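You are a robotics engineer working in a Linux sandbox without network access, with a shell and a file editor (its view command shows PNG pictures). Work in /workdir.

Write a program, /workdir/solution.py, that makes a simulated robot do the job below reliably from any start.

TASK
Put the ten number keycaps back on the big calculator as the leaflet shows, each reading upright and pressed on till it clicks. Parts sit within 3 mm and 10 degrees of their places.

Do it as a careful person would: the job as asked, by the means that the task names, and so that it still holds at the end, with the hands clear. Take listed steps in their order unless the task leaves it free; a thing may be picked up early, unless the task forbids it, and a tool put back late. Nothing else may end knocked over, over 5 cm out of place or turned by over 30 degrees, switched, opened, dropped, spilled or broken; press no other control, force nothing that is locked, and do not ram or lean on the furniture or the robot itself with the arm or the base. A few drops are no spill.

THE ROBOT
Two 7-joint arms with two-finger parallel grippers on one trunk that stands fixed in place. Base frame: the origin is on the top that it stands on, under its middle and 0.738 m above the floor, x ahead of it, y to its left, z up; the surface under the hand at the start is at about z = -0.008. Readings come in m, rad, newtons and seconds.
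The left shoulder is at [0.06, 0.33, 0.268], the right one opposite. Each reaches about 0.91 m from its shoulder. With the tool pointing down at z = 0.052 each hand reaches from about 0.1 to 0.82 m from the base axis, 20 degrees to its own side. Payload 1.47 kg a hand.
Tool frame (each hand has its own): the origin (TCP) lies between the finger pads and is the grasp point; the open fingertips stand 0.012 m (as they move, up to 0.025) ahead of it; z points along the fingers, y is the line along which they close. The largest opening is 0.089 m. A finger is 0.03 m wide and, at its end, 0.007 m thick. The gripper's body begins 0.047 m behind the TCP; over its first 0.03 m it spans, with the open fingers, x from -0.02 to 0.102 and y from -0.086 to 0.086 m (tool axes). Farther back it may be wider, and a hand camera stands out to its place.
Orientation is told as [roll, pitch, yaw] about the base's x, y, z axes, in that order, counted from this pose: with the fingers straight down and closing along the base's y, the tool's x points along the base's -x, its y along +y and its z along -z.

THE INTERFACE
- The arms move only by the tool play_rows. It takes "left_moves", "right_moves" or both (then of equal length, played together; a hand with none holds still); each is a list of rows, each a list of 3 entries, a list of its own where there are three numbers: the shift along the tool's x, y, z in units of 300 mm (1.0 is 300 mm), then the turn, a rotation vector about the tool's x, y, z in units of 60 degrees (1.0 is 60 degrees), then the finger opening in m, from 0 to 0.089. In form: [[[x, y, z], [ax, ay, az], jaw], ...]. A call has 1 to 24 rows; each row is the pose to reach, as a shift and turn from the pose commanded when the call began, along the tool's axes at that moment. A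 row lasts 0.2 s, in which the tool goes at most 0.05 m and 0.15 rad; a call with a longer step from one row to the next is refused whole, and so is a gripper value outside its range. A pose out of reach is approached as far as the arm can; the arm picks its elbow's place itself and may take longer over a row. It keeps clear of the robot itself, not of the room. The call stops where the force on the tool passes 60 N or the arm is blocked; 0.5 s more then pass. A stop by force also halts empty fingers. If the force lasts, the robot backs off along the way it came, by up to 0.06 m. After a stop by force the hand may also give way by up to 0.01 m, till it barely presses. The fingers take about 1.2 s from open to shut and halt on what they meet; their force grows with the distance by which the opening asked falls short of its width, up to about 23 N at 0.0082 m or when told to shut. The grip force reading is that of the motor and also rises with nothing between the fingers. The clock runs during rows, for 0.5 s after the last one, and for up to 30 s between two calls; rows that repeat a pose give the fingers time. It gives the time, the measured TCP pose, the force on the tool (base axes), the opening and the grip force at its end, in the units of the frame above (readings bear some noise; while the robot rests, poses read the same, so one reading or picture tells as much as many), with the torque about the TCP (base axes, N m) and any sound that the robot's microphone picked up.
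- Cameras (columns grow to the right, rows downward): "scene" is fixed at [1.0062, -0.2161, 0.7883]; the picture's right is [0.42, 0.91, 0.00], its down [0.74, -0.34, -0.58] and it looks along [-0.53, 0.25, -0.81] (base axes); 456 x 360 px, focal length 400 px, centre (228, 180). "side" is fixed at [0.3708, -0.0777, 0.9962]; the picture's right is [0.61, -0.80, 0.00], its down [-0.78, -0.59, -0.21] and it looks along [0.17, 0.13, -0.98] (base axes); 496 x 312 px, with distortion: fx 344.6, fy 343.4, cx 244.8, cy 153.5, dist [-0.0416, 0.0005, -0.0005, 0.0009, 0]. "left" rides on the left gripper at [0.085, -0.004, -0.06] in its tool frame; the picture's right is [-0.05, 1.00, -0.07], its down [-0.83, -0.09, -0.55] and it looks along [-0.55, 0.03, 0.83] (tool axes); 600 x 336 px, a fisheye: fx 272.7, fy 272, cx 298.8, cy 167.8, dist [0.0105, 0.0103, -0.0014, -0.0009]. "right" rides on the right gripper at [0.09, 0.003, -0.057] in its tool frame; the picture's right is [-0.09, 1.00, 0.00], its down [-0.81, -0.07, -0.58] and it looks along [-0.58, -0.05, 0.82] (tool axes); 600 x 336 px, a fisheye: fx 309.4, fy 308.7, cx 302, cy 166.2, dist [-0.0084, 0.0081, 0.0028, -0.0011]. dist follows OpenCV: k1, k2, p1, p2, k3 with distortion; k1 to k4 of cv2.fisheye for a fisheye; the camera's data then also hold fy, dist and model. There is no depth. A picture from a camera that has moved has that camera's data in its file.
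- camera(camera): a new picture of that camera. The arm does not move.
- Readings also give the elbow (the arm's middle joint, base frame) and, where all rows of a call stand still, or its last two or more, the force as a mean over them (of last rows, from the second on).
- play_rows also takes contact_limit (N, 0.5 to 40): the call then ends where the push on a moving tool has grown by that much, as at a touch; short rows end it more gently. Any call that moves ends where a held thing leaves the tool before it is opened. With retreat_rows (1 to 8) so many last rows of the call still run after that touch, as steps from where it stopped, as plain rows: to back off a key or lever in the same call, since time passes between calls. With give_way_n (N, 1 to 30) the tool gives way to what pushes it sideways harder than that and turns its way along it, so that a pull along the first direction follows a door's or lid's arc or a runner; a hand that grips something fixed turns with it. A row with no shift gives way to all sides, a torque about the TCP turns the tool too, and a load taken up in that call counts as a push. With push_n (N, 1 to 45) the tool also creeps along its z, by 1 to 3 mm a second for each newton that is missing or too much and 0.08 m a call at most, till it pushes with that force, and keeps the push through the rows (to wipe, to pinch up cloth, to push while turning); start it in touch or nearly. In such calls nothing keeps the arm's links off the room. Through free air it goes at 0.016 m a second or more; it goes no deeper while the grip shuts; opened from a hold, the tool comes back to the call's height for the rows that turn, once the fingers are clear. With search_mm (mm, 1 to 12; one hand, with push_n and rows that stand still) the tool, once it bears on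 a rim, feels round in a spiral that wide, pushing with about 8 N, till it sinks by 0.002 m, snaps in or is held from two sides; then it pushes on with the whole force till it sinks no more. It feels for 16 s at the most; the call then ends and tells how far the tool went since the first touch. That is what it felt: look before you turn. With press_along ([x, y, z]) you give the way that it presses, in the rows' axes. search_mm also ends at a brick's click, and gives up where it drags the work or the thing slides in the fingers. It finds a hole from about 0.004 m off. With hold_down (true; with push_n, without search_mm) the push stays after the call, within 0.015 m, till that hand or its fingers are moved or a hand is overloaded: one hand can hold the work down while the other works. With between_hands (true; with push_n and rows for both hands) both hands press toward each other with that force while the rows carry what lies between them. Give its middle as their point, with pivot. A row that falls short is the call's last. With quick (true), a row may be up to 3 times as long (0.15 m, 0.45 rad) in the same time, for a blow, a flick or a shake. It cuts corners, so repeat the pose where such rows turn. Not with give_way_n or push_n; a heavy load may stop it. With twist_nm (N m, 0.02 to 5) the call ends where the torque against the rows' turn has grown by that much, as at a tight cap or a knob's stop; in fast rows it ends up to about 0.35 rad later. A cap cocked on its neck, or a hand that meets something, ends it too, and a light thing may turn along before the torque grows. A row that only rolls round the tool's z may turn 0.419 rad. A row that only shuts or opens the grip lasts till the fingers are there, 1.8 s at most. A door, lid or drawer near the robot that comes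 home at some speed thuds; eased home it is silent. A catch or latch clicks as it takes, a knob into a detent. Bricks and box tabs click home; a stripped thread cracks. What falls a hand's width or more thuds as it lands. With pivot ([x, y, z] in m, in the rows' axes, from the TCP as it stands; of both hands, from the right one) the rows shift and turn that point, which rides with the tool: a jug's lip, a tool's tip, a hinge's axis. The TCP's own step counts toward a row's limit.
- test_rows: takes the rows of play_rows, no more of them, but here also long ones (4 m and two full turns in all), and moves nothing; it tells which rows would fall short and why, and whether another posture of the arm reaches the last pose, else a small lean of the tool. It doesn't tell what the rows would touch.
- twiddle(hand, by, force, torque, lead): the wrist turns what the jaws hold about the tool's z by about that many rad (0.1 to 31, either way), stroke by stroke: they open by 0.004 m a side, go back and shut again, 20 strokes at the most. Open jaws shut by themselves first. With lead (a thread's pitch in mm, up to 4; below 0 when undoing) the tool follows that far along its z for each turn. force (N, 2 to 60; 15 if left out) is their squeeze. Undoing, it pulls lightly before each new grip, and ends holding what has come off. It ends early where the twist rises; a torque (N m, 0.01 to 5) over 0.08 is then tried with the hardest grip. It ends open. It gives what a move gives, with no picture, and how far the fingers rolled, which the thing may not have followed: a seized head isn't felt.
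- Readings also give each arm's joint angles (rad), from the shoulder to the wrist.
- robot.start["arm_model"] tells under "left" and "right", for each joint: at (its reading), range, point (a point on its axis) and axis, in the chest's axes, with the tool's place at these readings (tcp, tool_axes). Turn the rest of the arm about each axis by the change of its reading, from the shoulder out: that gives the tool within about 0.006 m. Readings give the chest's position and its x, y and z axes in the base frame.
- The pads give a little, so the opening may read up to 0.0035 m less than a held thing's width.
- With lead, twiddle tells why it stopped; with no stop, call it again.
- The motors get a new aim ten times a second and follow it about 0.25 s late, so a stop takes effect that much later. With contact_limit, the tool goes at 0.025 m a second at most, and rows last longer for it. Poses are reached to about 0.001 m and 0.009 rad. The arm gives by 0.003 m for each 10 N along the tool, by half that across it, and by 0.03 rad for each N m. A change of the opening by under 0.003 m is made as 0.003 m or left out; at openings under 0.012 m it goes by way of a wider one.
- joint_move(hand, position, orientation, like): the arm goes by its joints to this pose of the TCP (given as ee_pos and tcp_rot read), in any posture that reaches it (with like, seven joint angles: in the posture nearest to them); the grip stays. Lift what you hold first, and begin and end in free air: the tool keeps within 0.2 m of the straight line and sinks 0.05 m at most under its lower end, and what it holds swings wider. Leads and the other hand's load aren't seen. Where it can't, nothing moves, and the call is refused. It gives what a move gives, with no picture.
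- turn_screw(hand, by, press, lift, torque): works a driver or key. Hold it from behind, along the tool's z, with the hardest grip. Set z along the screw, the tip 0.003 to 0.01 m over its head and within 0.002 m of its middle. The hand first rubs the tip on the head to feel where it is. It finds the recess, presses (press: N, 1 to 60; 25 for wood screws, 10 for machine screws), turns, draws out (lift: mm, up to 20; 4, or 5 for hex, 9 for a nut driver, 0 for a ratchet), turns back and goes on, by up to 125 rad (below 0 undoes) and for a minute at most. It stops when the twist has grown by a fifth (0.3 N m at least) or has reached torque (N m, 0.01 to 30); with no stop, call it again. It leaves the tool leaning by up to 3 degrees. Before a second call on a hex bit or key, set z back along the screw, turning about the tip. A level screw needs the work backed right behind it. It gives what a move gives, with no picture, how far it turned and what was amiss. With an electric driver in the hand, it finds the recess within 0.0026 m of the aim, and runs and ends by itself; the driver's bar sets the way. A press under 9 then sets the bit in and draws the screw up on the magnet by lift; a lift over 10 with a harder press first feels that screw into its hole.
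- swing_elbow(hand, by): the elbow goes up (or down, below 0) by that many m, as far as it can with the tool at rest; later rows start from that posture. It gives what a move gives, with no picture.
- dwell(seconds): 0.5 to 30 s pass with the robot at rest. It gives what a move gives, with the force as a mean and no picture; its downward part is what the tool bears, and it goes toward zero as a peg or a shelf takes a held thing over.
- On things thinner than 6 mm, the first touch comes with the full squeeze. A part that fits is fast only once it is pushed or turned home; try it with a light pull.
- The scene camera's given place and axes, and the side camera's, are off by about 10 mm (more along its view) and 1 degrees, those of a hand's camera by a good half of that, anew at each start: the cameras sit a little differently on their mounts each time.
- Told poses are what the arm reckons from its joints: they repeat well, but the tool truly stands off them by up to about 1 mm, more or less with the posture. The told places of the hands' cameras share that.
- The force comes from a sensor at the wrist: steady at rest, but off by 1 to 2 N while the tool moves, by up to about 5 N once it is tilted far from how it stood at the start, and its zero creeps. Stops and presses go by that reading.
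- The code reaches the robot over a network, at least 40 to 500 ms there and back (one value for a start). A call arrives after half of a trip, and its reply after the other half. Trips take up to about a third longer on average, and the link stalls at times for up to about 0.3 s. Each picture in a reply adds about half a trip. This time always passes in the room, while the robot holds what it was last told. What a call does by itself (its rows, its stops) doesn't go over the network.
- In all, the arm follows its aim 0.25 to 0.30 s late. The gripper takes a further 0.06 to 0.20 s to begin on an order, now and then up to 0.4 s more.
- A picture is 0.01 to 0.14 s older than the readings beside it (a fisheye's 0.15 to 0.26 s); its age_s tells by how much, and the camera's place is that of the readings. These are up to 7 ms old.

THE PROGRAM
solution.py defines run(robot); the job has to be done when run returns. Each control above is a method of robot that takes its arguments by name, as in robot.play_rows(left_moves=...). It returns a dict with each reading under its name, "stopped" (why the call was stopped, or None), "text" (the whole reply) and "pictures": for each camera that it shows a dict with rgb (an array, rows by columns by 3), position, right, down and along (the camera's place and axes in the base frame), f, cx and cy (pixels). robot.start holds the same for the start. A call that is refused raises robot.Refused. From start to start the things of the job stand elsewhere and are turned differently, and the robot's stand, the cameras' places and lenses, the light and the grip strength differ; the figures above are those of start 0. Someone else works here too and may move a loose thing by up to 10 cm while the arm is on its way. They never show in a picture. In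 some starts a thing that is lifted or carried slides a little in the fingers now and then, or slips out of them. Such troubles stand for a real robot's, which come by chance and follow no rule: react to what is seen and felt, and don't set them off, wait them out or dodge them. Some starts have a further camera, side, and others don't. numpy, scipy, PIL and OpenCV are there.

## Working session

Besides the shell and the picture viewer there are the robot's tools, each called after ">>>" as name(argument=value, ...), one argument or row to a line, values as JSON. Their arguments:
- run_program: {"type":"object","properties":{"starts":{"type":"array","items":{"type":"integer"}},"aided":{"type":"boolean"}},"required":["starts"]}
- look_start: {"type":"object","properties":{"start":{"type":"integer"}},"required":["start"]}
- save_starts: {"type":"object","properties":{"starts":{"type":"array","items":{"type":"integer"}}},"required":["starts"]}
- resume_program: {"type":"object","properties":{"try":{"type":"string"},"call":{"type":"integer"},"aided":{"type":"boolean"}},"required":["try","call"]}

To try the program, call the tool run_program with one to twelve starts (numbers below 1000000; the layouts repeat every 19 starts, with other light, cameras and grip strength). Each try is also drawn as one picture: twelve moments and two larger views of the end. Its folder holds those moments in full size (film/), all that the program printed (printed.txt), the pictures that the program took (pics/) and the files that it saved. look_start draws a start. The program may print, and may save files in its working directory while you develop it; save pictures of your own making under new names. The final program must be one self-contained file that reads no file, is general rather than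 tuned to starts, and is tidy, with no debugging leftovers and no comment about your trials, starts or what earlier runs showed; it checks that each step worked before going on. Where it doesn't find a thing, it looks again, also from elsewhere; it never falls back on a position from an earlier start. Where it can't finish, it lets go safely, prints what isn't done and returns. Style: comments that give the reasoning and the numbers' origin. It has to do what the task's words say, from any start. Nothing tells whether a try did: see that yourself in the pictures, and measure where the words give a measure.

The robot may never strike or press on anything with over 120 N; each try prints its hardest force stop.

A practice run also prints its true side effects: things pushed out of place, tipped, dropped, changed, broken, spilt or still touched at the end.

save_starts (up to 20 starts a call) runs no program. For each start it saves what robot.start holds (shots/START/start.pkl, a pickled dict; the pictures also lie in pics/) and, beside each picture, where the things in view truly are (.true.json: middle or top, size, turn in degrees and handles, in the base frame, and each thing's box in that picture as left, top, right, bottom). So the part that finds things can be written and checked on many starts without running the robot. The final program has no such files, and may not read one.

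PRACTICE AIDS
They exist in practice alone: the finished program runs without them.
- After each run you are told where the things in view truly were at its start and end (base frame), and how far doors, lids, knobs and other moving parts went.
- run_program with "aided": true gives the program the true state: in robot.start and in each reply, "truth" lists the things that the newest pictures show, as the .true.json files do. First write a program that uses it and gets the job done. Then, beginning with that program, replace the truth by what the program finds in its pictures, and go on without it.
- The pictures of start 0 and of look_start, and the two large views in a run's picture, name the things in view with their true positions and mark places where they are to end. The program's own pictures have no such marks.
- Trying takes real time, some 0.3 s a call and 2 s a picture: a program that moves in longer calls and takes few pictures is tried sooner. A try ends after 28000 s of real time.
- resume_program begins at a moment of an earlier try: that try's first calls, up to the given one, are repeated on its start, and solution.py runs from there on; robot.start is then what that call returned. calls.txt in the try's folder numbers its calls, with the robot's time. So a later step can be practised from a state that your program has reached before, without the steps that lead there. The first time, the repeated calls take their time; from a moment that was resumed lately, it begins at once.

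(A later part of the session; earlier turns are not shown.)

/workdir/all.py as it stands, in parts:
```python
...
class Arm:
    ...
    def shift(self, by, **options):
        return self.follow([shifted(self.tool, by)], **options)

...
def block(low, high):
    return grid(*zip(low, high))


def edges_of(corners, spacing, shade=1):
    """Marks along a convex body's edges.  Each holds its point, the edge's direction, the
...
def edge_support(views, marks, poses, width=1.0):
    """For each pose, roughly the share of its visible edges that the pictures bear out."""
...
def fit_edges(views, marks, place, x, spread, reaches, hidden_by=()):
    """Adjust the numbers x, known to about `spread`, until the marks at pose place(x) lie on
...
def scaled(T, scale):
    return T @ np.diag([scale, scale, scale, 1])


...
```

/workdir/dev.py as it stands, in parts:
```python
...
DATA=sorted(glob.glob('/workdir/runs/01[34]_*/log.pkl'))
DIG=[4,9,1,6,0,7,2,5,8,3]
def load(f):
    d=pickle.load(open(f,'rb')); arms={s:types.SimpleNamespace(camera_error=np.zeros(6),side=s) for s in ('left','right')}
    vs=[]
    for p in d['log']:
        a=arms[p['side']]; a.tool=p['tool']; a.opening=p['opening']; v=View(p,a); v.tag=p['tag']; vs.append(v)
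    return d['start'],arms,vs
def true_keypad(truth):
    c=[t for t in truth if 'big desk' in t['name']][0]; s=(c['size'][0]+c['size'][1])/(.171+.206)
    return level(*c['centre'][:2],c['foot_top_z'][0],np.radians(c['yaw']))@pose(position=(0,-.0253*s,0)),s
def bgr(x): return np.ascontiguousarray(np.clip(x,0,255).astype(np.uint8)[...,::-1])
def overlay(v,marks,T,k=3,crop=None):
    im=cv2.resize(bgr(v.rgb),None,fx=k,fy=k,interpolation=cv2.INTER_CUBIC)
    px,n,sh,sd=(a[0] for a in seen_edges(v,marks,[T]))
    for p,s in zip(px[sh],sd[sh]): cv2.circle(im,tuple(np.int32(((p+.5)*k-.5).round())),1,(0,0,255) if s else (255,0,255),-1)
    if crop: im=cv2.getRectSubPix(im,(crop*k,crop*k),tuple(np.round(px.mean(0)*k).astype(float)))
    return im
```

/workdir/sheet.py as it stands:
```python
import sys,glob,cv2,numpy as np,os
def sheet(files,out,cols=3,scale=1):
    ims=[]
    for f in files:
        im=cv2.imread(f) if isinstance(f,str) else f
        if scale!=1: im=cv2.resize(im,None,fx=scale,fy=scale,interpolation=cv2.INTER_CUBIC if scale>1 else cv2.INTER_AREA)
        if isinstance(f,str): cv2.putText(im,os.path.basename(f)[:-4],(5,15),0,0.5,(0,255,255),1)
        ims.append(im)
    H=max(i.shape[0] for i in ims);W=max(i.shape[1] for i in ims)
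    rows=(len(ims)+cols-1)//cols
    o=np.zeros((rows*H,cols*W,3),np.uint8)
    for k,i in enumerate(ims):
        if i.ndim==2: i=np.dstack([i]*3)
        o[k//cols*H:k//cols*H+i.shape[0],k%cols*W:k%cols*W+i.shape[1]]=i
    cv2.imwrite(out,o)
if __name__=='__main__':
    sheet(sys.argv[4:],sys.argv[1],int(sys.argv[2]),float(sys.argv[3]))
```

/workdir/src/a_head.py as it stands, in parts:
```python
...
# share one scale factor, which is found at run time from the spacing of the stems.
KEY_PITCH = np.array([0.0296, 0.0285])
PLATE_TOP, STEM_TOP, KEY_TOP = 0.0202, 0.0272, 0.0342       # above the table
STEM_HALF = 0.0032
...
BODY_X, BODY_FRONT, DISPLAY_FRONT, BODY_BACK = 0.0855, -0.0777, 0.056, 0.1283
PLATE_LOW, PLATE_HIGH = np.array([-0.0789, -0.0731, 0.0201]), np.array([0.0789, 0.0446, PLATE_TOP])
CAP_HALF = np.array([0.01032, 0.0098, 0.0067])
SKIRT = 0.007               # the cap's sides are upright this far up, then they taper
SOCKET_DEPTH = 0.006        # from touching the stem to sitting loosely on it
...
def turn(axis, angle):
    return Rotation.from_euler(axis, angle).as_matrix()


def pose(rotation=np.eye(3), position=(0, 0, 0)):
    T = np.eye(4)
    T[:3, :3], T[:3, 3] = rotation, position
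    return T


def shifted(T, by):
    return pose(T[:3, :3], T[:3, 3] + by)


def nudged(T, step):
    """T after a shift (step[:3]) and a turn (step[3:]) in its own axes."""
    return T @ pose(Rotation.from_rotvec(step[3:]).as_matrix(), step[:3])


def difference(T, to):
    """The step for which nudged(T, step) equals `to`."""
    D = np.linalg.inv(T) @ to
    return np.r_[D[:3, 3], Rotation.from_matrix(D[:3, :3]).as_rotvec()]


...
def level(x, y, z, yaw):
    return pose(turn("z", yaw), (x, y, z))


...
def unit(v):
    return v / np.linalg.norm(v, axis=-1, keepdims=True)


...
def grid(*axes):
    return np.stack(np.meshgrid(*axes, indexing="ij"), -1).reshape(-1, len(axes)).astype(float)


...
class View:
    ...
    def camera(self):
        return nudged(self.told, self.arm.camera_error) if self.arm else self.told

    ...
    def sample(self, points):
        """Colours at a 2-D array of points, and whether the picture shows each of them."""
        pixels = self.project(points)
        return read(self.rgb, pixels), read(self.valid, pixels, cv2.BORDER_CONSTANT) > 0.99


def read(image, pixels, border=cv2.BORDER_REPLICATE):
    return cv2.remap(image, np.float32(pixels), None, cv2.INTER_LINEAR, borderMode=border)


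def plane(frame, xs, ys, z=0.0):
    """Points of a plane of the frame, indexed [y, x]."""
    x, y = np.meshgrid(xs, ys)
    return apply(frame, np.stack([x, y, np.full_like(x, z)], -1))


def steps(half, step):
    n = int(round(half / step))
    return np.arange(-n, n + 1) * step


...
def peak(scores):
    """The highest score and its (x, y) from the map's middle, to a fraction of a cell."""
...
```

```bash
cd /workdir && python3 - <<'E'
s=open('/workdir/src/a_head.py').read()
s=s.replace("np.array([-0.0789, -0.0731, 0.0201]), np.array([0.0789, 0.0446, PLATE_TOP])","np.array([-0.0767, -0.0711, 0.0205]), np.array([0.0767, 0.0434, PLATE_TOP])").replace('0.0202, 0.0272','0.0206, 0.0275').replace('[0.0296, 0.0285]','[0.02877, 0.02774]')
open('/workdir/src/a_head.py','w').write(s)
E
sed -i 's/-.0253\*s/-.0248*s/' dev.py
python3 t8.py | cut -c1-90; cat > t9.py <<'E'
from dev import *
cal=pickle.load(open('cal.pkl','rb'))
def shape(g): # half x, half y, half h, skirt, top x, top front, top back
    return np.vstack([block([-g[0],-g[1],-g[2]],[g[0],g[1],-g[2]+g[3]]),grid([-g[4],g[4]],[g[5],g[6]],[g[2]])])
g=np.array([10.32,9.8,6.7,7,9.35,-7,9.3])/1000
M=edges_of(shape(g),.003); ims=[]; items=[]
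for f in DATA:
    st,arms,vs=load(f)
    for side,a in arms.items(): a.camera_error=cal[f,side][0]
    s=np.mean([cal[f,k][2] for k in arms])
    caps=[t for t in st['truth'] if 'number' in t['name']]
    for dg,t in zip(DIG,caps):
        V=[v for v in vs if v.tag=='cap' and v.lens['aim']['centre']==t['centre']]
        if len(V)<3 or t['tilt']>2: continue
        T=level(*t['centre'],np.radians(t['yaw']))
        x,share=fit_edges(V,M,lambda x:scaled(T@level(*x),s),np.zeros(4),[.002,.002,.002,.1],(4,3,2,2))
        T=T@level(*x); items.append((dg,V,T,s))
        if dg in(2,9): print(f[14:-8],dg,(x[:3]*1000).round(1),np.degrees(x[3]).round(1),share.round(2))
        if dg==9: ims+=[overlay(v,M,scaled(T,s),5,64) for v in V]
sheet(ims,'v/a.png',6)
# rectified faces
out=[]
for name,F,hx,hy in (('top',pose(position=(0,0,g[2])),.014,.014),('right',pose(np.array([[0,1,0],[0,0,1],[1,0,0]]).T,(.0100,0,0)),.014,.014),('front',pose(np.array([[1,0,0],[0,0,1],[0,-1,0]]).T,(0,-g[1],0)),.014,.014),('back',pose(np.array([[-1,0,0],[0,0,1],[0,1,0]]).T,(0,g[1],0)),.014,.014)):
    acc=[]
    for dg,V,T,s in items:
        for v in V:
            W=scaled(T,s)@F
            if unit(v.camera[:3,3]-W[:3,3])@W[:3,2]>.4:
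                c,_=v.sample(plane(W,steps(hx,.00006),steps(hy,.00006))); acc.append(c/c.mean())
    im=bgr(np.mean(acc,0)*120)[::-1].copy()
    for k in range(-14,15,2): 
        u=int(233+k/.06); cv2.line(im,(u,228),(u,238),(0,0,255)); cv2.line(im,(228,u),(238,u),(0,0,255))
    out.append(im)
sheet(out,'v/b.png',4)
E
python3 t9.py
```

```text
013_start26 left 16 off [-0.3  0.2 -0.1] 0.4 s 1.045 1.046 1.045 share 0.92 [ 0.9  4.3 -0.
013_start26 right 10 off [-0.2 -0.3  0.6] 0.5 s 1.037 1.041 1.045 share 0.86 [-0.2 -2.8 14
013_start34 left 8 off [-1.  -0.2 -0.8] -0.4 s 1.002 1.002 1.0 share 0.95 [-0.5  1.9  0.8 
013_start34 right 18 off [-1.8 -0.1 -0.5] -0.4 s 1.003 1.002 1.0 share 0.91 [ 0.7 -5.3  9.
014_start12 left 13 off [ 0.6  0.1 -0.3] -0.4 s 0.992 0.99 0.989 share 0.93 [-4.4 -2.3 11.
014_start12 right 13 off [ 0.7 -0.3 -0. ] -0.3 s 0.991 0.992 0.989 share 0.95 [ -5.    0. 
014_start15 left 7 off [-0.6 -0.6 -0.7] -0.6 s 0.998 0.997 1.0 share 0.95 [ 3.  -1.6 13.1 
014_start15 right 15 off [-0.6 -1.1  0.2] -0.5 s 0.998 1.0 1.0 share 0.89 [ 3.3 -1.2  8.2 
014_start19 left 12 off [-0.4 -0.1  0.6] -0.2 s 0.954 0.954 0.952 share 0.95 [-1.7  0.7  2
014_start19 right 7 off [-0.3  0.3  1. ] 0.1 s 0.946 0.946 0.952 share 0.96 [ 0.8  2.2 -4.
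014_start5 left 11 off [-0.1  0.5  0.6] 0.3 s 0.971 0.97 0.971 share 0.91 [ -1.4  -5.9   2
014_start5 right 10 off [-0.3  0.2 -0.3] 0.3 s 0.971 0.97 0.971 share 0.94 [ 2.   1.   7.4
014_start8 left 14 off [0.4 0.1 0.1] 0.2 s 0.987 0.988 0.984 share 0.95 [ 2.2 -1.5 -4.3 -7
014_start8 right 11 off [ 0.2 -0.   0.4] 0.2 s 0.981 0.985 0.984 share 0.91 [ 1.1 -3.7  6.
014_start9 left 15 off [-0.2  0.5  0.3] 0.2 s 0.976 0.978 0.976 share 0.94 [-2.3 -2.5  8.3
014_start9 right 14 off [ 0.4  0.2 -0.2] 0.2 s 0.978 0.977 0.976 share 0.92 [ 2.   7.9 12.
[ 0.     0.002 -0.014 -0.023  0.029  0.078 -0.048  0.07   0.203] [0.02  0.12  0.116 0.134 
013_start26 9 [-1.1 -0.2 -0.1] -0.2 0.74
013_start34 9 [ 0.8  0.8 -0.2] 1.0 0.79
014_start12 9 [-0.6 -0.4 -0.1] 0.2 0.8
014_start12 2 [ 0.3 -0.   0.6] 0.5 0.85
014_start15 9 [-1.   0.9  1.1] -0.2 0.82
014_start15 2 [-0.6  1.2  0.8] 0.3 0.75
014_start19 9 [0.5 0.5 0.5] 0.5 0.76
014_start5 9 [-0.2  0.1  0.6] 0.4 0.77
014_start5 2 [ 0.1  0.2 -0.3] -0.2 0.82
014_start8 9 [0.3 0.5 0.1] -0.1 0.84
014_start8 2 [-0.1  0.2 -0.7] 0.3 0.79
014_start9 9 [0.5 0.2 0.2] 0.7 0.86
014_start9 2 [ 0.7  0.3 -0.4] -0.1 0.78
```

View /workdir/v/a.png

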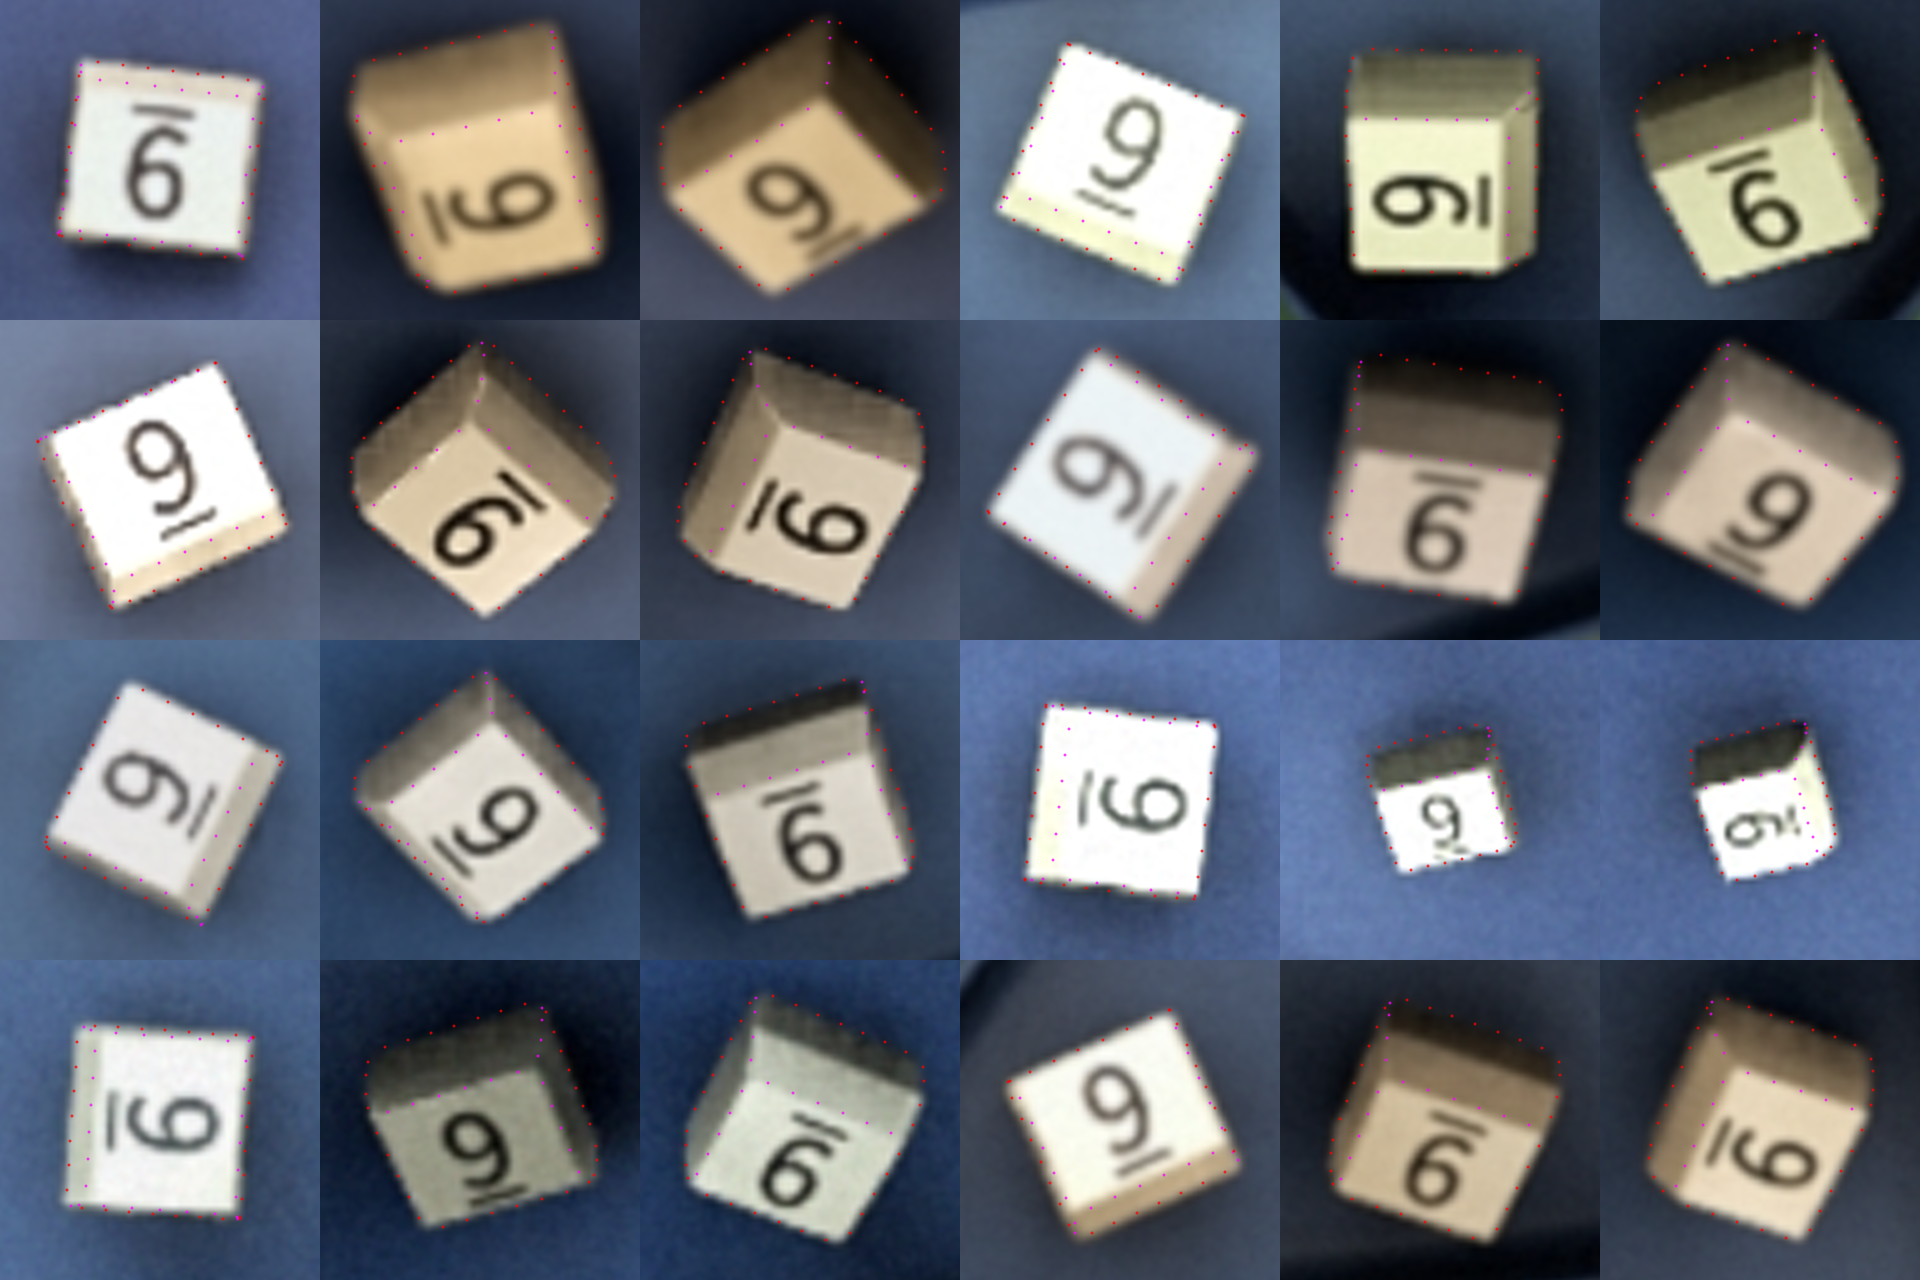

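View /workdir/v/b.png

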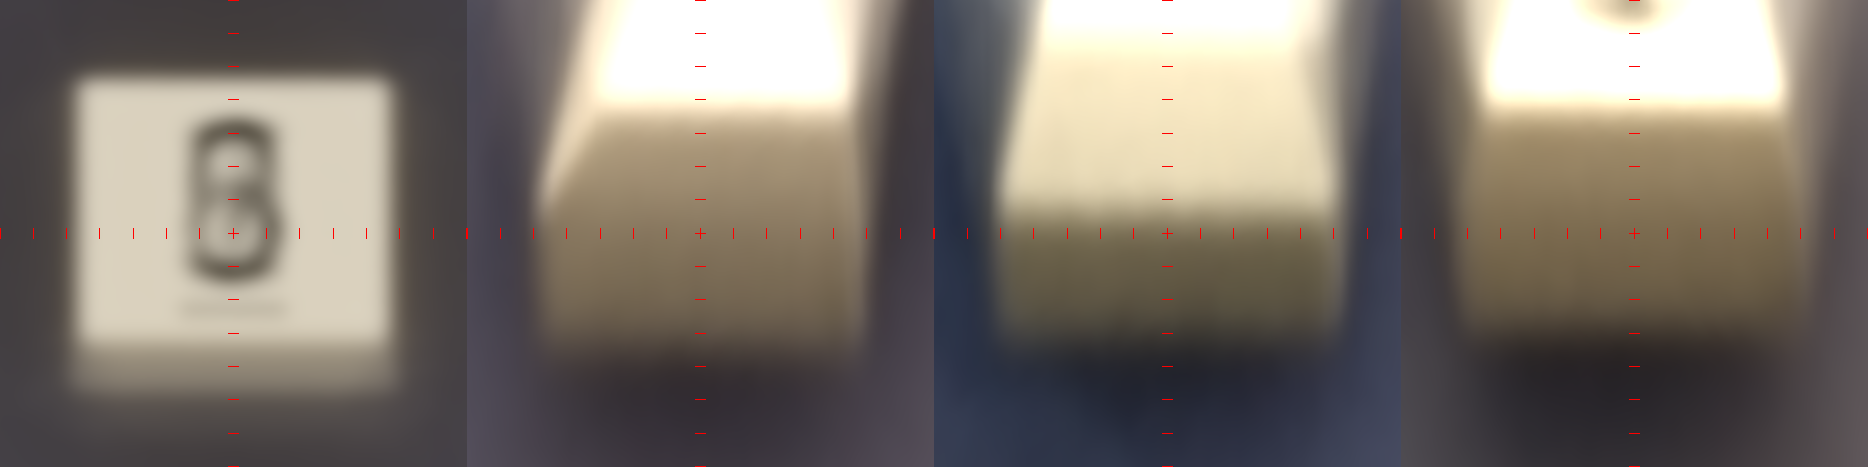

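```bash
cd /workdir && sed -i 's/g=np.array(\[10.32,9.8,6.7,7,9.35,-7,9.3\])/g=np.array([10.32,9.8,6.7,8,9.35,-6.5,9.3])/' t9.py && cat >> t9.py <<'E'
out=[];mean={}
for d in range(10):
    acc=[]
    for dg,V,T,s in items:
        if dg==d:
            for v in V:
                c,_=v.sample(plane(scaled(T,s),steps(.008,.0001),steps(.009,.0001),g[2])); c=c.mean(2); acc.append(c/np.median(c))
    m=np.mean(acc,0)
    for it in range(2):
        al=[]
        for c in acc:
            sc,at=peak(cv2.matchTemplate(c,m[30:-10,30:-30],cv2.TM_CCOEFF_NORMED)[20:41,20:41]); al.append(ndimage.shift(c,-at[::-1],mode='nearest'))
        m=np.mean(al,0)
    mean[d]=m
    im=cv2.resize(bgr(np.dstack([m*220]*3))[::-1],None,fx=2.4,fy=2.4)
    for k in range(-8,9,2):
        cv2.line(im,(int(193+24*k),0),(int(193+24*k),434),(0,0,255) if k==0 else (255,160,0)); cv2.line(im,(0,int(217-24*k)),(386,int(217-24*k)),(0,0,255) if k==0 else (255,160,0))
    out.append(im)
pickle.dump(mean,open('digits.pkl','wb'))
sheet(out,'v/b.png',5)
E
python3 t9.py >/dev/null
```

```text
(no output)
```

View /workdir/v/b.png

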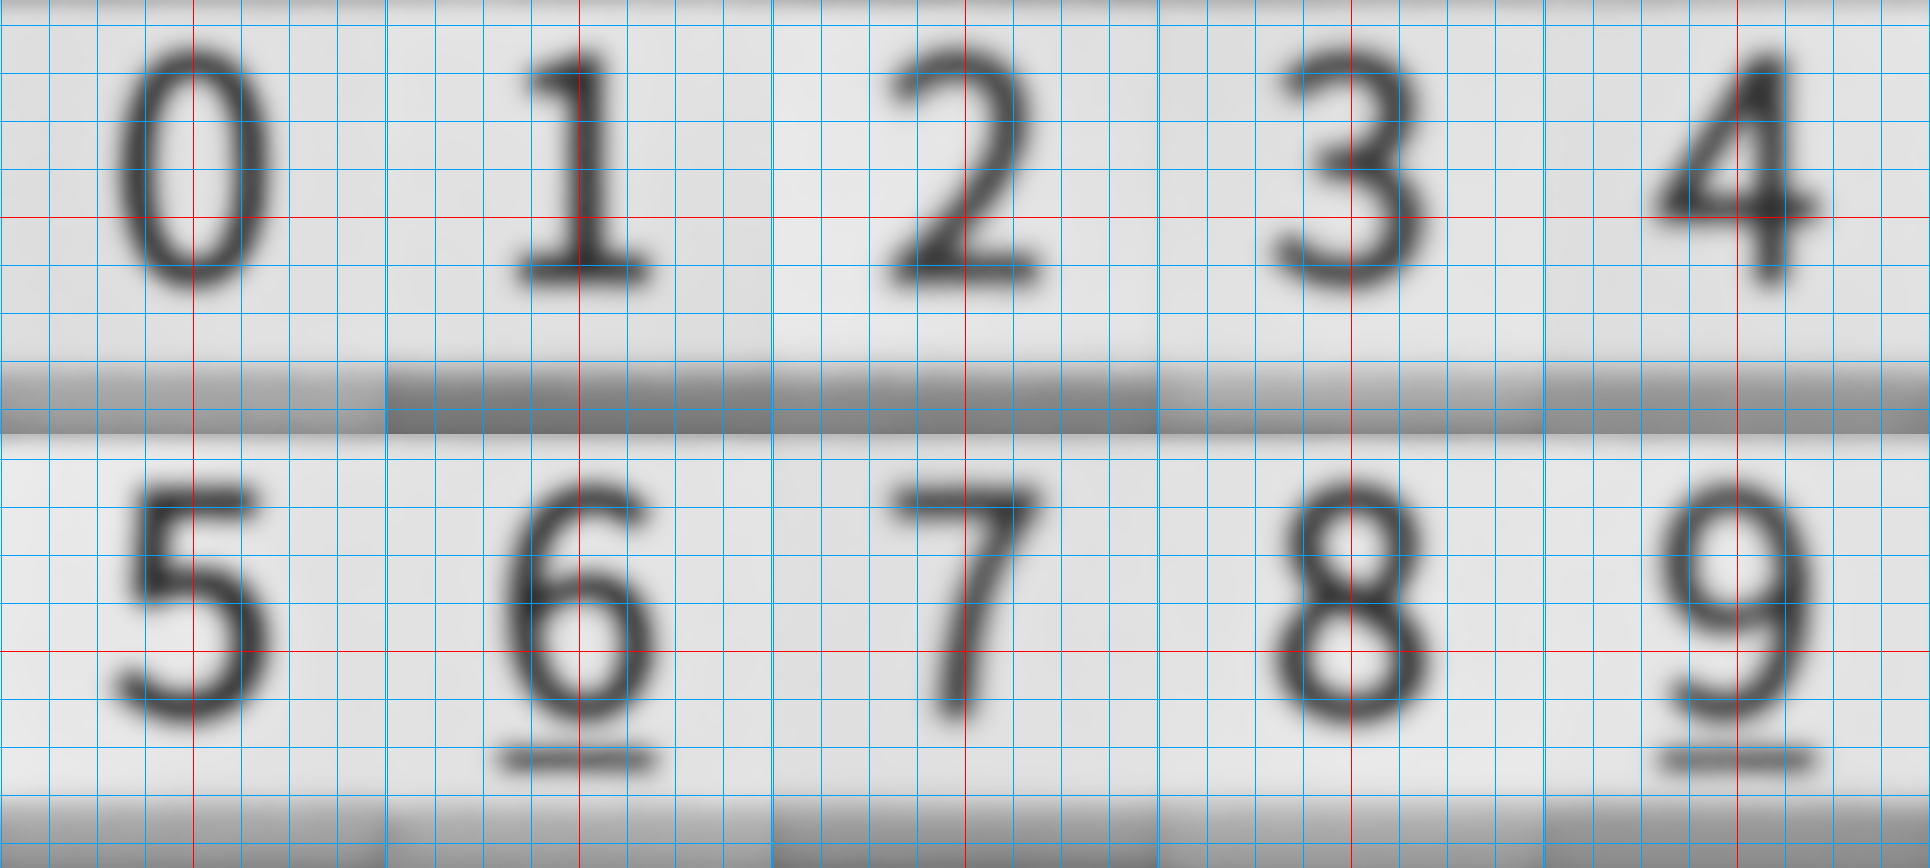

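```bash
cd /workdir && sed -i 's/^SKIRT = 0.007 /SKIRT = 0.008 /' src/a_head.py && cat > src/e_caps.py <<'E'
# ---------------------------------------------------------------- the caps

# A cap's axes: the origin in its middle, z through its top, y toward the head of its digit.
CAP_CORNERS = np.vstack([block(-CAP_HALF, [*CAP_HALF[:2], SKIRT - CAP_HALF[2]]),
                         grid([-0.00935, 0.00935], [-0.0065, 0.0093], [CAP_HALF[2]])])
CAP_MARKS, FEW_CAP_MARKS = edges_of(CAP_CORNERS, 0.003), edges_of(CAP_CORNERS, 0.007)

# The digits' strokes on the top, traced from close views, in tenths of a mm.
STROKES = ("0,64 17,55 25,33 25,7 17,-16 0,-24 -16,-16 -24,7 -24,33 -16,55 0,64",
           "-15,57 4,63 4,-22 | -20,-22 24,-22",
           "-25,53 -10,64 8,63 20,50 19,30 0,3 -24,-22 25,-22",
           "-22,55 -5,65 12,62 21,47 15,30 -8,22 16,15 25,-3 16,-20 -4,-25 -26,-13",
           "14,-23 14,64 -27,4 28,4",
           "21,63 -15,63 -19,26 3,30 19,22 25,3 16,-18 -4,-25 -26,-14",
           "22,57 5,65 -13,57 -24,30 -23,2 -14,-18 3,-25 19,-16 25,4 18,23 0,27 -21,15"
           " | -27,-45 27,-45",
           "-25,63 24,63 7,35 -1,10 -4,-23",
           "-8,21 -24,5 -22,-15 0,-25 22,-17 25,2 12,18 -13,29 -21,47 -12,62 12,63 21,46 12,24",
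           "-21,-17 -5,-25 13,-16 24,10 23,38 14,58 -3,65 -19,56 -25,36 -18,17 0,13 21,25"
           " | -27,-45 27,-45")
FACE_STEP, FACE_HALF = 0.0004, 0.0064
TOP_FACE = pose(position=(0, 0.0013, CAP_HALF[2]))
UNDERSIDE = pose(turn("x", np.pi), (0, 0, -CAP_HALF[2]))


def digit_drawing(strokes):
    size = len(steps(FACE_HALF, FACE_STEP))
    canvas = np.full((4 * size, 4 * size), 255, np.uint8)
    for stroke in strokes.split("|"):
        points = np.array([point.split(",") for point in stroke.split()], float)
        cv2.polylines(canvas, [np.int32(points - 1e4 * TOP_FACE[:2, 3] + 2 * size)], False, 0, 11)
    return cv2.resize(cv2.GaussianBlur(np.float32(canvas), (0, 0), 4), (size, size))


def socket_drawing():
    inside = np.abs(steps(FACE_HALF, FACE_STEP)) < STEM_HALF
    return cv2.GaussianBlur(np.float32(~np.outer(inside, inside)), (0, 0), 1.5)


DIGITS, SOCKET = [digit_drawing(strokes) for strokes in STROKES], socket_drawing()


def match_face(view, face, drawings, reach):
    """For each drawing, its best match on a face's plane: (score, shift along the face)."""
    xs = steps(FACE_HALF + reach, FACE_STEP)
    grey = view.sample(plane(face, xs, xs))[0].mean(2)
    peaks = [peak(cv2.matchTemplate(grey, drawing, cv2.TM_CCOEFF_NORMED)) for drawing in drawings]
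    return [(score, at * FACE_STEP) for score, at in peaks]


def read_face(views, face, drawings):
    """Each drawing's mean score over the views that show the face, and how well they show it."""
    total, weights = np.zeros(len(drawings)), 0
    for view in views:
        facing = unit(view.camera[:3, 3] - face[:3, 3]) @ unit(face[:3, 2])
        if facing > 0.25 and view.sample(plane(face, [-0.004, 0.004], [-0.005, 0.005]))[1].all():
            total += facing * np.array([m[0] for m in match_face(view, face, drawings, 0.0008)])
            weights += facing
    return total / max(weights, 1e-9), min(1, weights)


class Cap:
    """A cap at a pose, judged against some views."""

    def __init__(self, T, scale, views):
        self.pose, self.scale, self.views = T, scale, views
        self.scores, top_seen = read_face(views, scaled(T, scale) @ TOP_FACE, DIGITS)
        socket, bottom_seen = read_face(views, scaled(T, scale) @ UNDERSIDE, [SOCKET])
        # A digit that is there scores about 0.9, the others and a blank face under 0.75.
        self.digit = int(self.scores.argmax()) if self.scores.max() > 0.75 else None
        self.support = edge_support(views, CAP_MARKS, [scaled(T, scale)])[0]
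        self.merit = self.support + 0.3 * (top_seen * (self.scores.max() - 0.55)
                                           + bottom_seen * (socket[0] - 0.5))

    @property
    def centre(self):
        return self.pose[:3, 3]

    @property
    def is_upright(self):
        return self.pose[2, 2] > np.cos(0.12)

    def refined(self, spread, reaches=(4, 3, 2)):
        """Fitted to the views' edges; `spread` says how far it may shift and turn."""
        step, _ = fit_edges(self.views, CAP_MARKS, lambda x: scaled(nudged(self.pose, x), self.scale),
                            np.zeros(6), spread, reaches)
        return Cap(nudged(self.pose, step), self.scale, self.views)


SLIDING = (0.002, 0.002, 1e-5, 1e-4, 1e-4, 0.1)
FREE = (0.003, 0.003, 0.003, 0.2, 0.2, 0.2)


def find_face_up(view, guess, scale, reach, digits=range(10)):
    """The cap whose digit matches best in the plane of the guessed cap's top."""
    matches = []
    for angle in np.arange(0, 2 * np.pi, 0.14):
        T = scaled(guess @ level(0, 0, 0, angle), scale)
        matches += [(score, scaled(T @ level(*at, 0, 0), 1 / scale)) for score, at
                    in match_face(view, T @ TOP_FACE, [DIGITS[d] for d in digits], reach)]
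    T = max(matches, key=lambda match: match[0])[1]
    # 0 and 8 look the same after half a turn about their middle; the cap's outline doesn't.
    caps = [Cap(P, scale, [view]).refined(SLIDING) for P in (T, T @ level(0, 0.004, 0, np.pi))]
    return max(caps, key=lambda cap: cap.merit)


def find_any_pose(views, centre, scale):
    """The pose of a cap that lies anyhow near a point, by a narrowing random search."""
    random = np.random.default_rng(0)

    def scatter(poses, count, shift, angle):
        moves = np.tile(np.eye(4), (len(poses) * count, 1, 1))
        moves[:, :3, 3] = random.normal(0, shift, (len(moves), 3))
        moves[:, :3, :3] = Rotation.from_rotvec(random.normal(0, angle, (len(moves), 3))).as_matrix()
        moves[::count] = np.eye(4)
        return np.repeat(poses, count, 0) @ moves

    def narrow(poses, stages):
        for count, size, keep in stages:
            poses = scatter(poses, count, 0.001 * size, 0.06 * size)
            support = edge_support(views, FEW_CAP_MARKS, scaled(poses, scale), 0.6 + size / 2)
            best = support.reshape(-1, count).argmax(1) + np.arange(0, len(poses), count)
            poses = poses[best[np.argsort(-support[best])[:keep]]]
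        return poses

    turns = Rotation.from_quat(random.normal(size=(1000, 4))).as_matrix()
    poses = narrow(np.array([pose(R, centre) for R in turns]),
                   [(12, 4, 200), (25, 3, 80), (40, 2, 30), (50, 1.3, 10), (80, 0.8, 3)])
    # The cap is nearly a cube, so any of its faces may have been taken for the top.
    cube = [pose(R) for R in Rotation.create_group("O").as_matrix()]
    poses = narrow((poses[:, None] @ cube).reshape(-1, 4, 4),
                   [(40, 1.5, 40), (40, 1, 24), (50, 0.6, 16)])
    return max((Cap(T, scale, views).refined(FREE) for T in poses), key=lambda cap: cap.merit)


E
cat > t10.py <<'E'
from dev import *
cal=pickle.load(open('cal.pkl','rb')); rng=np.random.default_rng(1); ims=[]
for f in DATA:
    st,arms,vs=load(f)
    for side,a in arms.items(): a.camera_error=cal[f,side][0]
    s=np.mean([cal[f,k][2] for k in arms])
    caps=[t for t in st['truth'] if 'number' in t['name']]
    for dg,t in zip(DIG,caps):
        V=[v for v in vs if v.tag=='cap' and v.lens['aim']['centre']==t['centre']]
        T=level(*t['centre'],np.radians(t['yaw'])); out=[];t0=time.time()
        if sys.argv[1]=='a':
          for v in V:
            c=find_face_up(v,shifted(T,[.004,-.005,0]),s,.012); d=difference(T,c.pose); sc=np.sort(c.scores)
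            out.append(f"{c.digit} {sc[-1]:.2f}/{sc[-2]:.2f} sup{c.support:.2f} e{np.linalg.norm(d[:2])*1000:.1f},{np.degrees(d[5]):.0f}")
          print(f[14:-8],dg,t['tilt'],' | '.join(out),round(time.time()-t0,1))
        elif len(V)==3 and (t['tilt']>2 or dg==int(f[-9])):
            c=find_any_pose(V,T[:3,3]+rng.normal(0,.003,3),s); d=difference(T,c.pose)
            print(f[14:-8],dg,t['tilt'],'->',c.digit,c.scores.max().round(2),round(c.support,2),round(c.merit,2),(d[:3]*1000).round(1),np.degrees(np.arccos(c.pose[2,2])).round(),round(time.time()-t0,1))
            if t['tilt']>2: ims+=[overlay(v,CAP_MARKS,scaled(c.pose,s),4,70) for v in V]
if ims: sheet(ims,'v/a.png',6)
E
python3 t10.py a > /tmp/a.txt & python3 t10.py b; wait; cat /tmp/a.txt
```

```text
013_start26 6 0 -> 6 0.94 0.66 0.78 [-0.3 -0.4 -0.2] 2.0 2.0
013_start26 2 24 -> 2 0.98 0.7 0.83 [ 0.1 -0.6 -0.9] 25.0 2.0
013_start34 4 90 -> 4 0.77 0.64 0.67 [-0.6  0.2 -0.1] 90.0 1.9
014_start12 2 0 -> 2 0.95 0.69 0.81 [ 0.2 -0.1  0.8] 1.0 2.0
014_start15 4 180 -> None 0.0 0.66 0.81 [ 0.7 -0.3  1. ] 179.0 2.0
014_start15 5 0 -> 5 0.92 0.61 0.72 [-0.6 -1.   0.4] 1.0 2.0
014_start19 9 0 -> 9 0.95 0.68 0.8 [0.7 0.5 0.1] 2.0 2.1
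014_start5 5 0 -> 5 0.98 0.73 0.85 [-0.2 -0.8  0.3] 1.0 2.1
014_start8 5 26 -> 5 0.92 0.65 0.76 [-0.1  0.6  0.7] 25.0 2.0
014_start8 8 0 -> 8 0.9 0.66 0.76 [ 0.6 -0.3  1.9] 5.0 2.0
014_start9 9 0 -> 9 0.96 0.68 0.8 [0.4 0.1 0.2] 1.0 2.0
013_start26 4 0 4 0.99/0.59 sup0.70 e1.2,0 | 4 0.96/0.62 sup0.50 e1.3,-0 | 4 0.96/0.61 sup0.68 e1.2,0 0.4
013_start26 9 0 9 0.96/0.75 sup0.70 e1.1,-1 | 9 0.94/0.74 sup0.69 e1.3,-0 | 9 0.94/0.76 sup0.59 e1.2,-0 0.4
013_start26 1 0 1 0.98/0.68 sup0.74 e1.0,1 | 1 0.97/0.67 sup0.61 e0.8,-0 | 1 0.96/0.67 sup0.74 e0.7,0 0.4
013_start26 6 0 6 0.96/0.77 sup0.73 e0.4,-0 | 6 0.92/0.80 sup0.60 e0.5,-0 | 6 0.94/0.74 sup0.69 e0.8,0 0.4
013_start26 0 0 0 0.99/0.78 sup0.67 e0.7,0 | 0 0.98/0.79 sup0.59 e0.2,1 | 0 0.98/0.78 sup0.76 e0.7,1 0.4
013_start26 7 0 7 0.98/0.72 sup0.71 e0.8,1 | 7 0.98/0.72 sup0.71 e0.4,0 | 7 0.98/0.72 sup0.75 e0.6,-0 0.4
013_start26 2 24 None 0.74/0.65 sup0.51 e0.9,-177 | None 0.65/0.63 sup0.41 e0.9,-179 | 7 0.78/0.63 sup0.49 e1.1,-173 0.4
013_start26 5 0 5 0.98/0.81 sup0.72 e1.1,1 | 5 0.99/0.82 sup0.71 e0.6,1 | 5 0.96/0.79 sup0.72 e0.8,1 0.4
013_start26 8 0 8 0.98/0.84 sup0.71 e0.7,0 | 8 0.98/0.84 sup0.66 e0.7,-0 | 8 0.98/0.85 sup0.73 e0.7,0 0.4
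013_start26 3 0 3 0.95/0.83 sup0.69 e1.0,0 0.1
013_start34 4 90 None 0.51/0.49 sup0.10 e10.0,-154 | None 0.58/0.58 sup0.05 e20.2,-82 | None 0.60/0.57 sup0.03 e14.4,71 0.4
013_start34 9 0 9 0.95/0.73 sup0.76 e1.2,1 | 9 0.96/0.74 sup0.71 e1.3,1 | 9 0.96/0.76 sup0.62 e1.0,0 0.4
013_start34 1 0 1 0.97/0.67 sup0.74 e0.9,1 | 1 0.99/0.65 sup0.66 e1.6,-0 | 1 0.99/0.67 sup0.75 e1.2,1 0.4
013_start34 6 0 6 0.96/0.76 sup0.73 e1.7,-0 | 6 0.97/0.79 sup0.76 e1.2,0 | 6 0.95/0.77 sup0.55 e1.6,0 0.4
013_start34 0 0 0 0.98/0.76 sup0.70 e0.9,0 0.1
013_start34 7 0 7 0.97/0.70 sup0.72 e0.2,-0 | 7 0.98/0.70 sup0.75 e0.5,-1 | 7 0.98/0.71 sup0.74 e0.8,-1 0.4
013_start34 2 0 2 0.96/0.72 sup0.79 e1.2,1 0.1
013_start34 5 0 5 0.99/0.81 sup0.71 e0.8,0 | 5 0.93/0.78 sup0.56 e1.1,-0 | 5 0.96/0.77 sup0.67 e0.7,-0 0.4
013_start34 8 0 8 0.96/0.82 sup0.74 e1.2,-0 | 8 0.97/0.83 sup0.65 e1.5,0 | 8 0.94/0.83 sup0.73 e1.2,1 0.4
013_start34 3 0 3 0.97/0.85 sup0.78 e0.4,-0 | 3 0.96/0.82 sup0.64 e0.2,-0 | 3 0.96/0.84 sup0.56 e0.3,-0 0.4
014_start12 4 0 4 0.98/0.59 sup0.74 e1.0,-0 | 4 0.97/0.60 sup0.64 e0.6,-0 | 4 0.97/0.60 sup0.77 e0.6,-1 0.4
014_start12 9 0 9 0.94/0.71 sup0.73 e0.7,0 | 9 0.94/0.73 sup0.63 e0.8,0 | 9 0.96/0.77 sup0.72 e0.6,1 0.4
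014_start12 1 0 1 0.97/0.65 sup0.78 e0.3,-0 | 1 0.97/0.67 sup0.62 e0.5,0 | 1 0.98/0.65 sup0.69 e0.6,-1 0.4
014_start12 6 0 6 0.95/0.76 sup0.74 e0.2,0 | 6 0.97/0.76 sup0.62 e0.1,1 | 6 0.95/0.76 sup0.72 e0.6,0 0.4
014_start12 0 0 0 0.96/0.73 sup0.76 e0.5,-0 | 0 0.95/0.74 sup0.66 e0.4,-0 | 0 0.95/0.76 sup0.69 e0.3,-1 0.4
014_start12 7 0 7 0.96/0.70 sup0.74 e0.7,0 | 7 0.95/0.72 sup0.67 e1.6,0 | None 0.71/0.61 sup0.51 e3.9,-180 0.4
014_start12 2 0 2 0.99/0.76 sup0.73 e0.2,1 | 2 0.90/0.72 sup0.59 e0.5,-0 | 2 0.96/0.75 sup0.75 e0.9,1 0.4
014_start12 5 0 5 0.97/0.81 sup0.73 e1.5,1 | 5 0.97/0.82 sup0.72 e1.3,-0 | 5 0.91/0.76 sup0.65 e0.6,-1 0.4
014_start12 8 0 8 0.97/0.84 sup0.75 e0.2,0 | 8 0.95/0.83 sup0.59 e0.6,1 | 8 0.95/0.85 sup0.72 e1.2,1 0.4
014_start12 3 0 3 0.96/0.83 sup0.73 e0.3,0 | 3 0.96/0.83 sup0.72 e1.4,0 | None 0.73/0.65 sup0.61 e4.4,-180 0.4
014_start15 4 180 4 0.79/0.56 sup0.16 e3.5,124 | 4 0.80/0.54 sup0.10 e3.0,38 | None 0.74/0.54 sup0.09 e1.9,131 0.4
014_start15 9 0 9 0.95/0.77 sup0.74 e1.6,1 | 9 0.95/0.76 sup0.61 e1.6,-1 | 9 0.95/0.77 sup0.72 e0.6,1 0.4
014_start15 1 0 1 0.97/0.72 sup0.73 e1.8,0 | 1 0.83/0.73 sup0.64 e4.3,-178 | 1 0.95/0.70 sup0.68 e1.0,1 0.4
014_start15 6 0 6 0.96/0.79 sup0.70 e0.6,1 | 6 0.96/0.79 sup0.60 e0.7,0 | 6 0.94/0.80 sup0.70 e0.6,0 0.4
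014_start15 0 0 0 0.98/0.79 sup0.73 e1.0,1 0.1
014_start15 7 0 7 0.97/0.71 sup0.72 e0.3,-0 | 7 0.89/0.63 sup0.48 e0.8,-1 | 7 0.97/0.72 sup0.62 e0.7,1 0.4
014_start15 2 0 2 0.97/0.75 sup0.76 e1.3,0 | 2 0.91/0.71 sup0.50 e1.8,1 | 2 0.96/0.73 sup0.71 e0.9,0 0.4
014_start15 5 0 5 0.97/0.82 sup0.72 e1.1,-1 | 5 0.84/0.70 sup0.47 e1.3,-0 | 5 0.95/0.80 sup0.62 e1.0,1 0.4
014_start15 8 0 8 0.96/0.84 sup0.71 e0.7,1 | 8 0.88/0.75 sup0.58 e1.7,0 | 8 0.97/0.86 sup0.69 e0.9,-0 0.4
014_start15 3 0 3 0.97/0.85 sup0.69 e1.4,0 | 3 0.94/0.83 sup0.47 e1.2,0 | 3 0.93/0.80 sup0.63 e0.9,1 0.4
014_start19 4 0 4 0.99/0.59 sup0.76 e0.7,1 | 4 0.97/0.60 sup0.72 e0.8,-2 | 4 0.97/0.61 sup0.62 e0.7,-0 0.4
014_start19 9 0 9 0.96/0.75 sup0.70 e1.0,1 | 9 0.96/0.75 sup0.69 e0.8,0 | None 0.74/0.67 sup0.71 e3.4,-179 0.4
014_start19 1 0 1 0.97/0.67 sup0.75 e0.2,1 | 1 0.99/0.68 sup0.64 e0.4,1 | 1 0.84/0.69 sup0.71 e2.7,180 0.4
014_start19 6 0 6 0.96/0.78 sup0.71 e0.8,1 | 6 0.95/0.77 sup0.61 e1.0,1 | 6 0.96/0.78 sup0.69 e1.1,0 0.4
014_start19 0 0 0 0.96/0.76 sup0.67 e0.6,-0 | 0 0.98/0.76 sup0.74 e0.4,-1 | 0 0.96/0.78 sup0.59 e0.2,-2 0.4
014_start19 7 0 7 0.98/0.69 sup0.65 e0.9,-1 | 7 0.95/0.72 sup0.62 e0.9,-0 | 7 0.97/0.70 sup0.73 e0.7,-0 0.4
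014_start19 2 0 2 0.98/0.73 sup0.67 e1.4,0 0.1
014_start19 5 0 5 0.98/0.82 sup0.61 e0.9,0 | 5 0.97/0.80 sup0.66 e0.8,2 | 5 0.96/0.79 sup0.61 e0.7,-0 0.4
014_start19 8 0 8 0.98/0.86 sup0.56 e0.9,-0 | 8 0.97/0.86 sup0.51 e1.1,-0 | 8 0.98/0.85 sup0.70 e0.8,-0 0.4
014_start19 3 0 3 0.98/0.85 sup0.56 e1.6,-0 0.1
014_start5 4 0 4 0.96/0.57 sup0.73 e0.6,0 | 4 0.93/0.59 sup0.51 e0.7,-1 | 4 0.97/0.60 sup0.55 e1.6,-0 0.4
014_start5 9 0 9 0.93/0.73 sup0.70 e0.4,0 | 9 0.89/0.74 sup0.52 e0.6,-1 | 9 0.93/0.72 sup0.53 e0.5,1 0.4
014_start5 1 0 1 0.95/0.60 sup0.76 e0.3,-0 | 1 0.97/0.67 sup0.61 e1.0,-1 | 1 0.98/0.67 sup0.76 e1.0,-1 0.4
014_start5 6 0 6 0.91/0.76 sup0.73 e0.5,-0 | 6 0.96/0.77 sup0.64 e0.8,0 | 6 0.95/0.79 sup0.75 e0.8,0 0.4
014_start5 0 0 0 0.95/0.73 sup0.73 e0.5,0 | 0 0.97/0.76 sup0.62 e0.5,0 | 0 0.98/0.75 sup0.79 e1.2,1 0.4
014_start5 7 0 7 0.98/0.68 sup0.81 e0.4,-0 | 7 0.98/0.71 sup0.70 e0.2,-0 | 7 0.97/0.73 sup0.78 e0.4,0 0.4
014_start5 2 0 2 0.97/0.75 sup0.75 e0.1,-0 | 2 0.98/0.74 sup0.48 e0.4,1 | 2 0.98/0.74 sup0.61 e0.2,0 0.4
014_start5 5 0 5 0.98/0.80 sup0.80 e1.0,0 | 5 0.97/0.80 sup0.69 e0.6,0 | 5 0.97/0.80 sup0.73 e0.9,0 0.4
014_start5 8 0 8 0.98/0.84 sup0.76 e0.1,-0 | 8 0.97/0.84 sup0.55 e0.6,-1 | 8 0.96/0.85 sup0.59 e0.1,0 0.4
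014_start5 3 0 3 0.99/0.85 sup0.79 e0.3,-0 | 3 0.98/0.85 sup0.66 e0.8,-0 | 3 0.97/0.83 sup0.72 e0.6,1 0.4
014_start8 4 0 4 0.97/0.60 sup0.75 e0.2,0 | 4 0.98/0.60 sup0.66 e0.2,-1 | 4 0.97/0.61 sup0.75 e0.1,-0 0.4
014_start8 9 0 9 0.97/0.75 sup0.69 e0.4,-0 | 9 0.96/0.76 sup0.66 e0.4,-0 | 9 0.92/0.75 sup0.68 e0.7,0 0.4
014_start8 1 0 1 0.98/0.67 sup0.76 e0.2,-1 | 1 0.95/0.65 sup0.66 e0.5,-0 | 1 0.91/0.66 sup0.68 e0.7,-0 0.4
014_start8 6 0 6 0.97/0.78 sup0.75 e0.5,0 | 6 0.95/0.80 sup0.63 e0.6,0 | 6 0.95/0.77 sup0.71 e0.9,1 0.4
014_start8 0 0 0 0.99/0.77 sup0.78 e0.3,-0 | 0 0.98/0.77 sup0.65 e0.2,1 | 0 0.97/0.78 sup0.72 e0.5,0 0.4
014_start8 7 0 7 0.97/0.72 sup0.73 e0.7,2 | 7 0.91/0.73 sup0.67 e1.1,1 | None 0.72/0.64 sup0.45 e3.9,-179 0.4
014_start8 2 0 2 0.96/0.74 sup0.73 e0.3,1 | 2 0.87/0.76 sup0.58 e0.6,-0 | 2 0.89/0.76 sup0.69 e0.8,1 0.4
014_start8 5 26 None 0.66/0.66 sup0.50 e1.6,-179 | None 0.55/0.49 sup0.02 e17.8,105 | None 0.63/0.57 sup0.46 e1.9,-172 0.4
014_start8 8 0 8 0.96/0.84 sup0.70 e1.3,-1 | 8 0.91/0.76 sup0.58 e0.2,-2 | 8 0.96/0.83 sup0.70 e1.0,1 0.4
014_start8 3 0 3 0.97/0.85 sup0.70 e0.7,0 | 3 0.89/0.79 sup0.55 e0.7,-1 | 3 0.94/0.83 sup0.49 e1.0,1 0.4
014_start9 4 0 4 0.98/0.61 sup0.76 e0.9,-0 | 4 0.97/0.61 sup0.65 e1.0,-1 | 4 0.97/0.61 sup0.75 e0.5,-0 0.4
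014_start9 9 0 9 0.95/0.76 sup0.76 e0.6,0 | 8 0.77/0.74 sup0.62 e3.1,-180 | 9 0.95/0.78 sup0.70 e0.4,1 0.4
014_start9 1 0 1 0.97/0.68 sup0.74 e1.1,-0 | 1 0.97/0.69 sup0.63 e1.0,1 | 1 0.96/0.68 sup0.70 e0.7,1 0.4
014_start9 6 0 6 0.96/0.79 sup0.75 e0.3,-0 | 6 0.97/0.78 sup0.61 e0.9,-1 | 6 0.96/0.77 sup0.68 e0.5,1 0.4
014_start9 0 0 0 0.98/0.78 sup0.73 e0.9,-0 | 0 0.97/0.76 sup0.72 e0.7,-0 | 0 0.95/0.79 sup0.73 e0.7,0 0.4
014_start9 7 0 7 0.97/0.69 sup0.60 e0.4,0 | 7 0.97/0.71 sup0.64 e0.6,-1 | 7 0.93/0.72 sup0.56 e0.3,-1 0.4
014_start9 2 0 2 0.99/0.73 sup0.74 e0.6,0 | 2 0.97/0.74 sup0.68 e0.8,0 | 2 0.97/0.73 sup0.65 e0.7,-1 0.4
014_start9 5 0 5 0.96/0.80 sup0.62 e0.9,0 | 5 0.96/0.80 sup0.60 e0.5,-2 | 5 0.96/0.81 sup0.67 e0.4,-1 0.4
014_start9 8 0 8 0.98/0.86 sup0.63 e0.8,0 | 8 0.97/0.83 sup0.68 e0.5,-0 | 8 0.98/0.84 sup0.55 e0.3,-0 0.4
014_start9 3 0 3 0.96/0.84 sup0.64 e0.3,1 | 3 0.95/0.82 sup0.74 e0.6,2 | 3 0.95/0.82 sup0.63 e0.5,2 0.4
```

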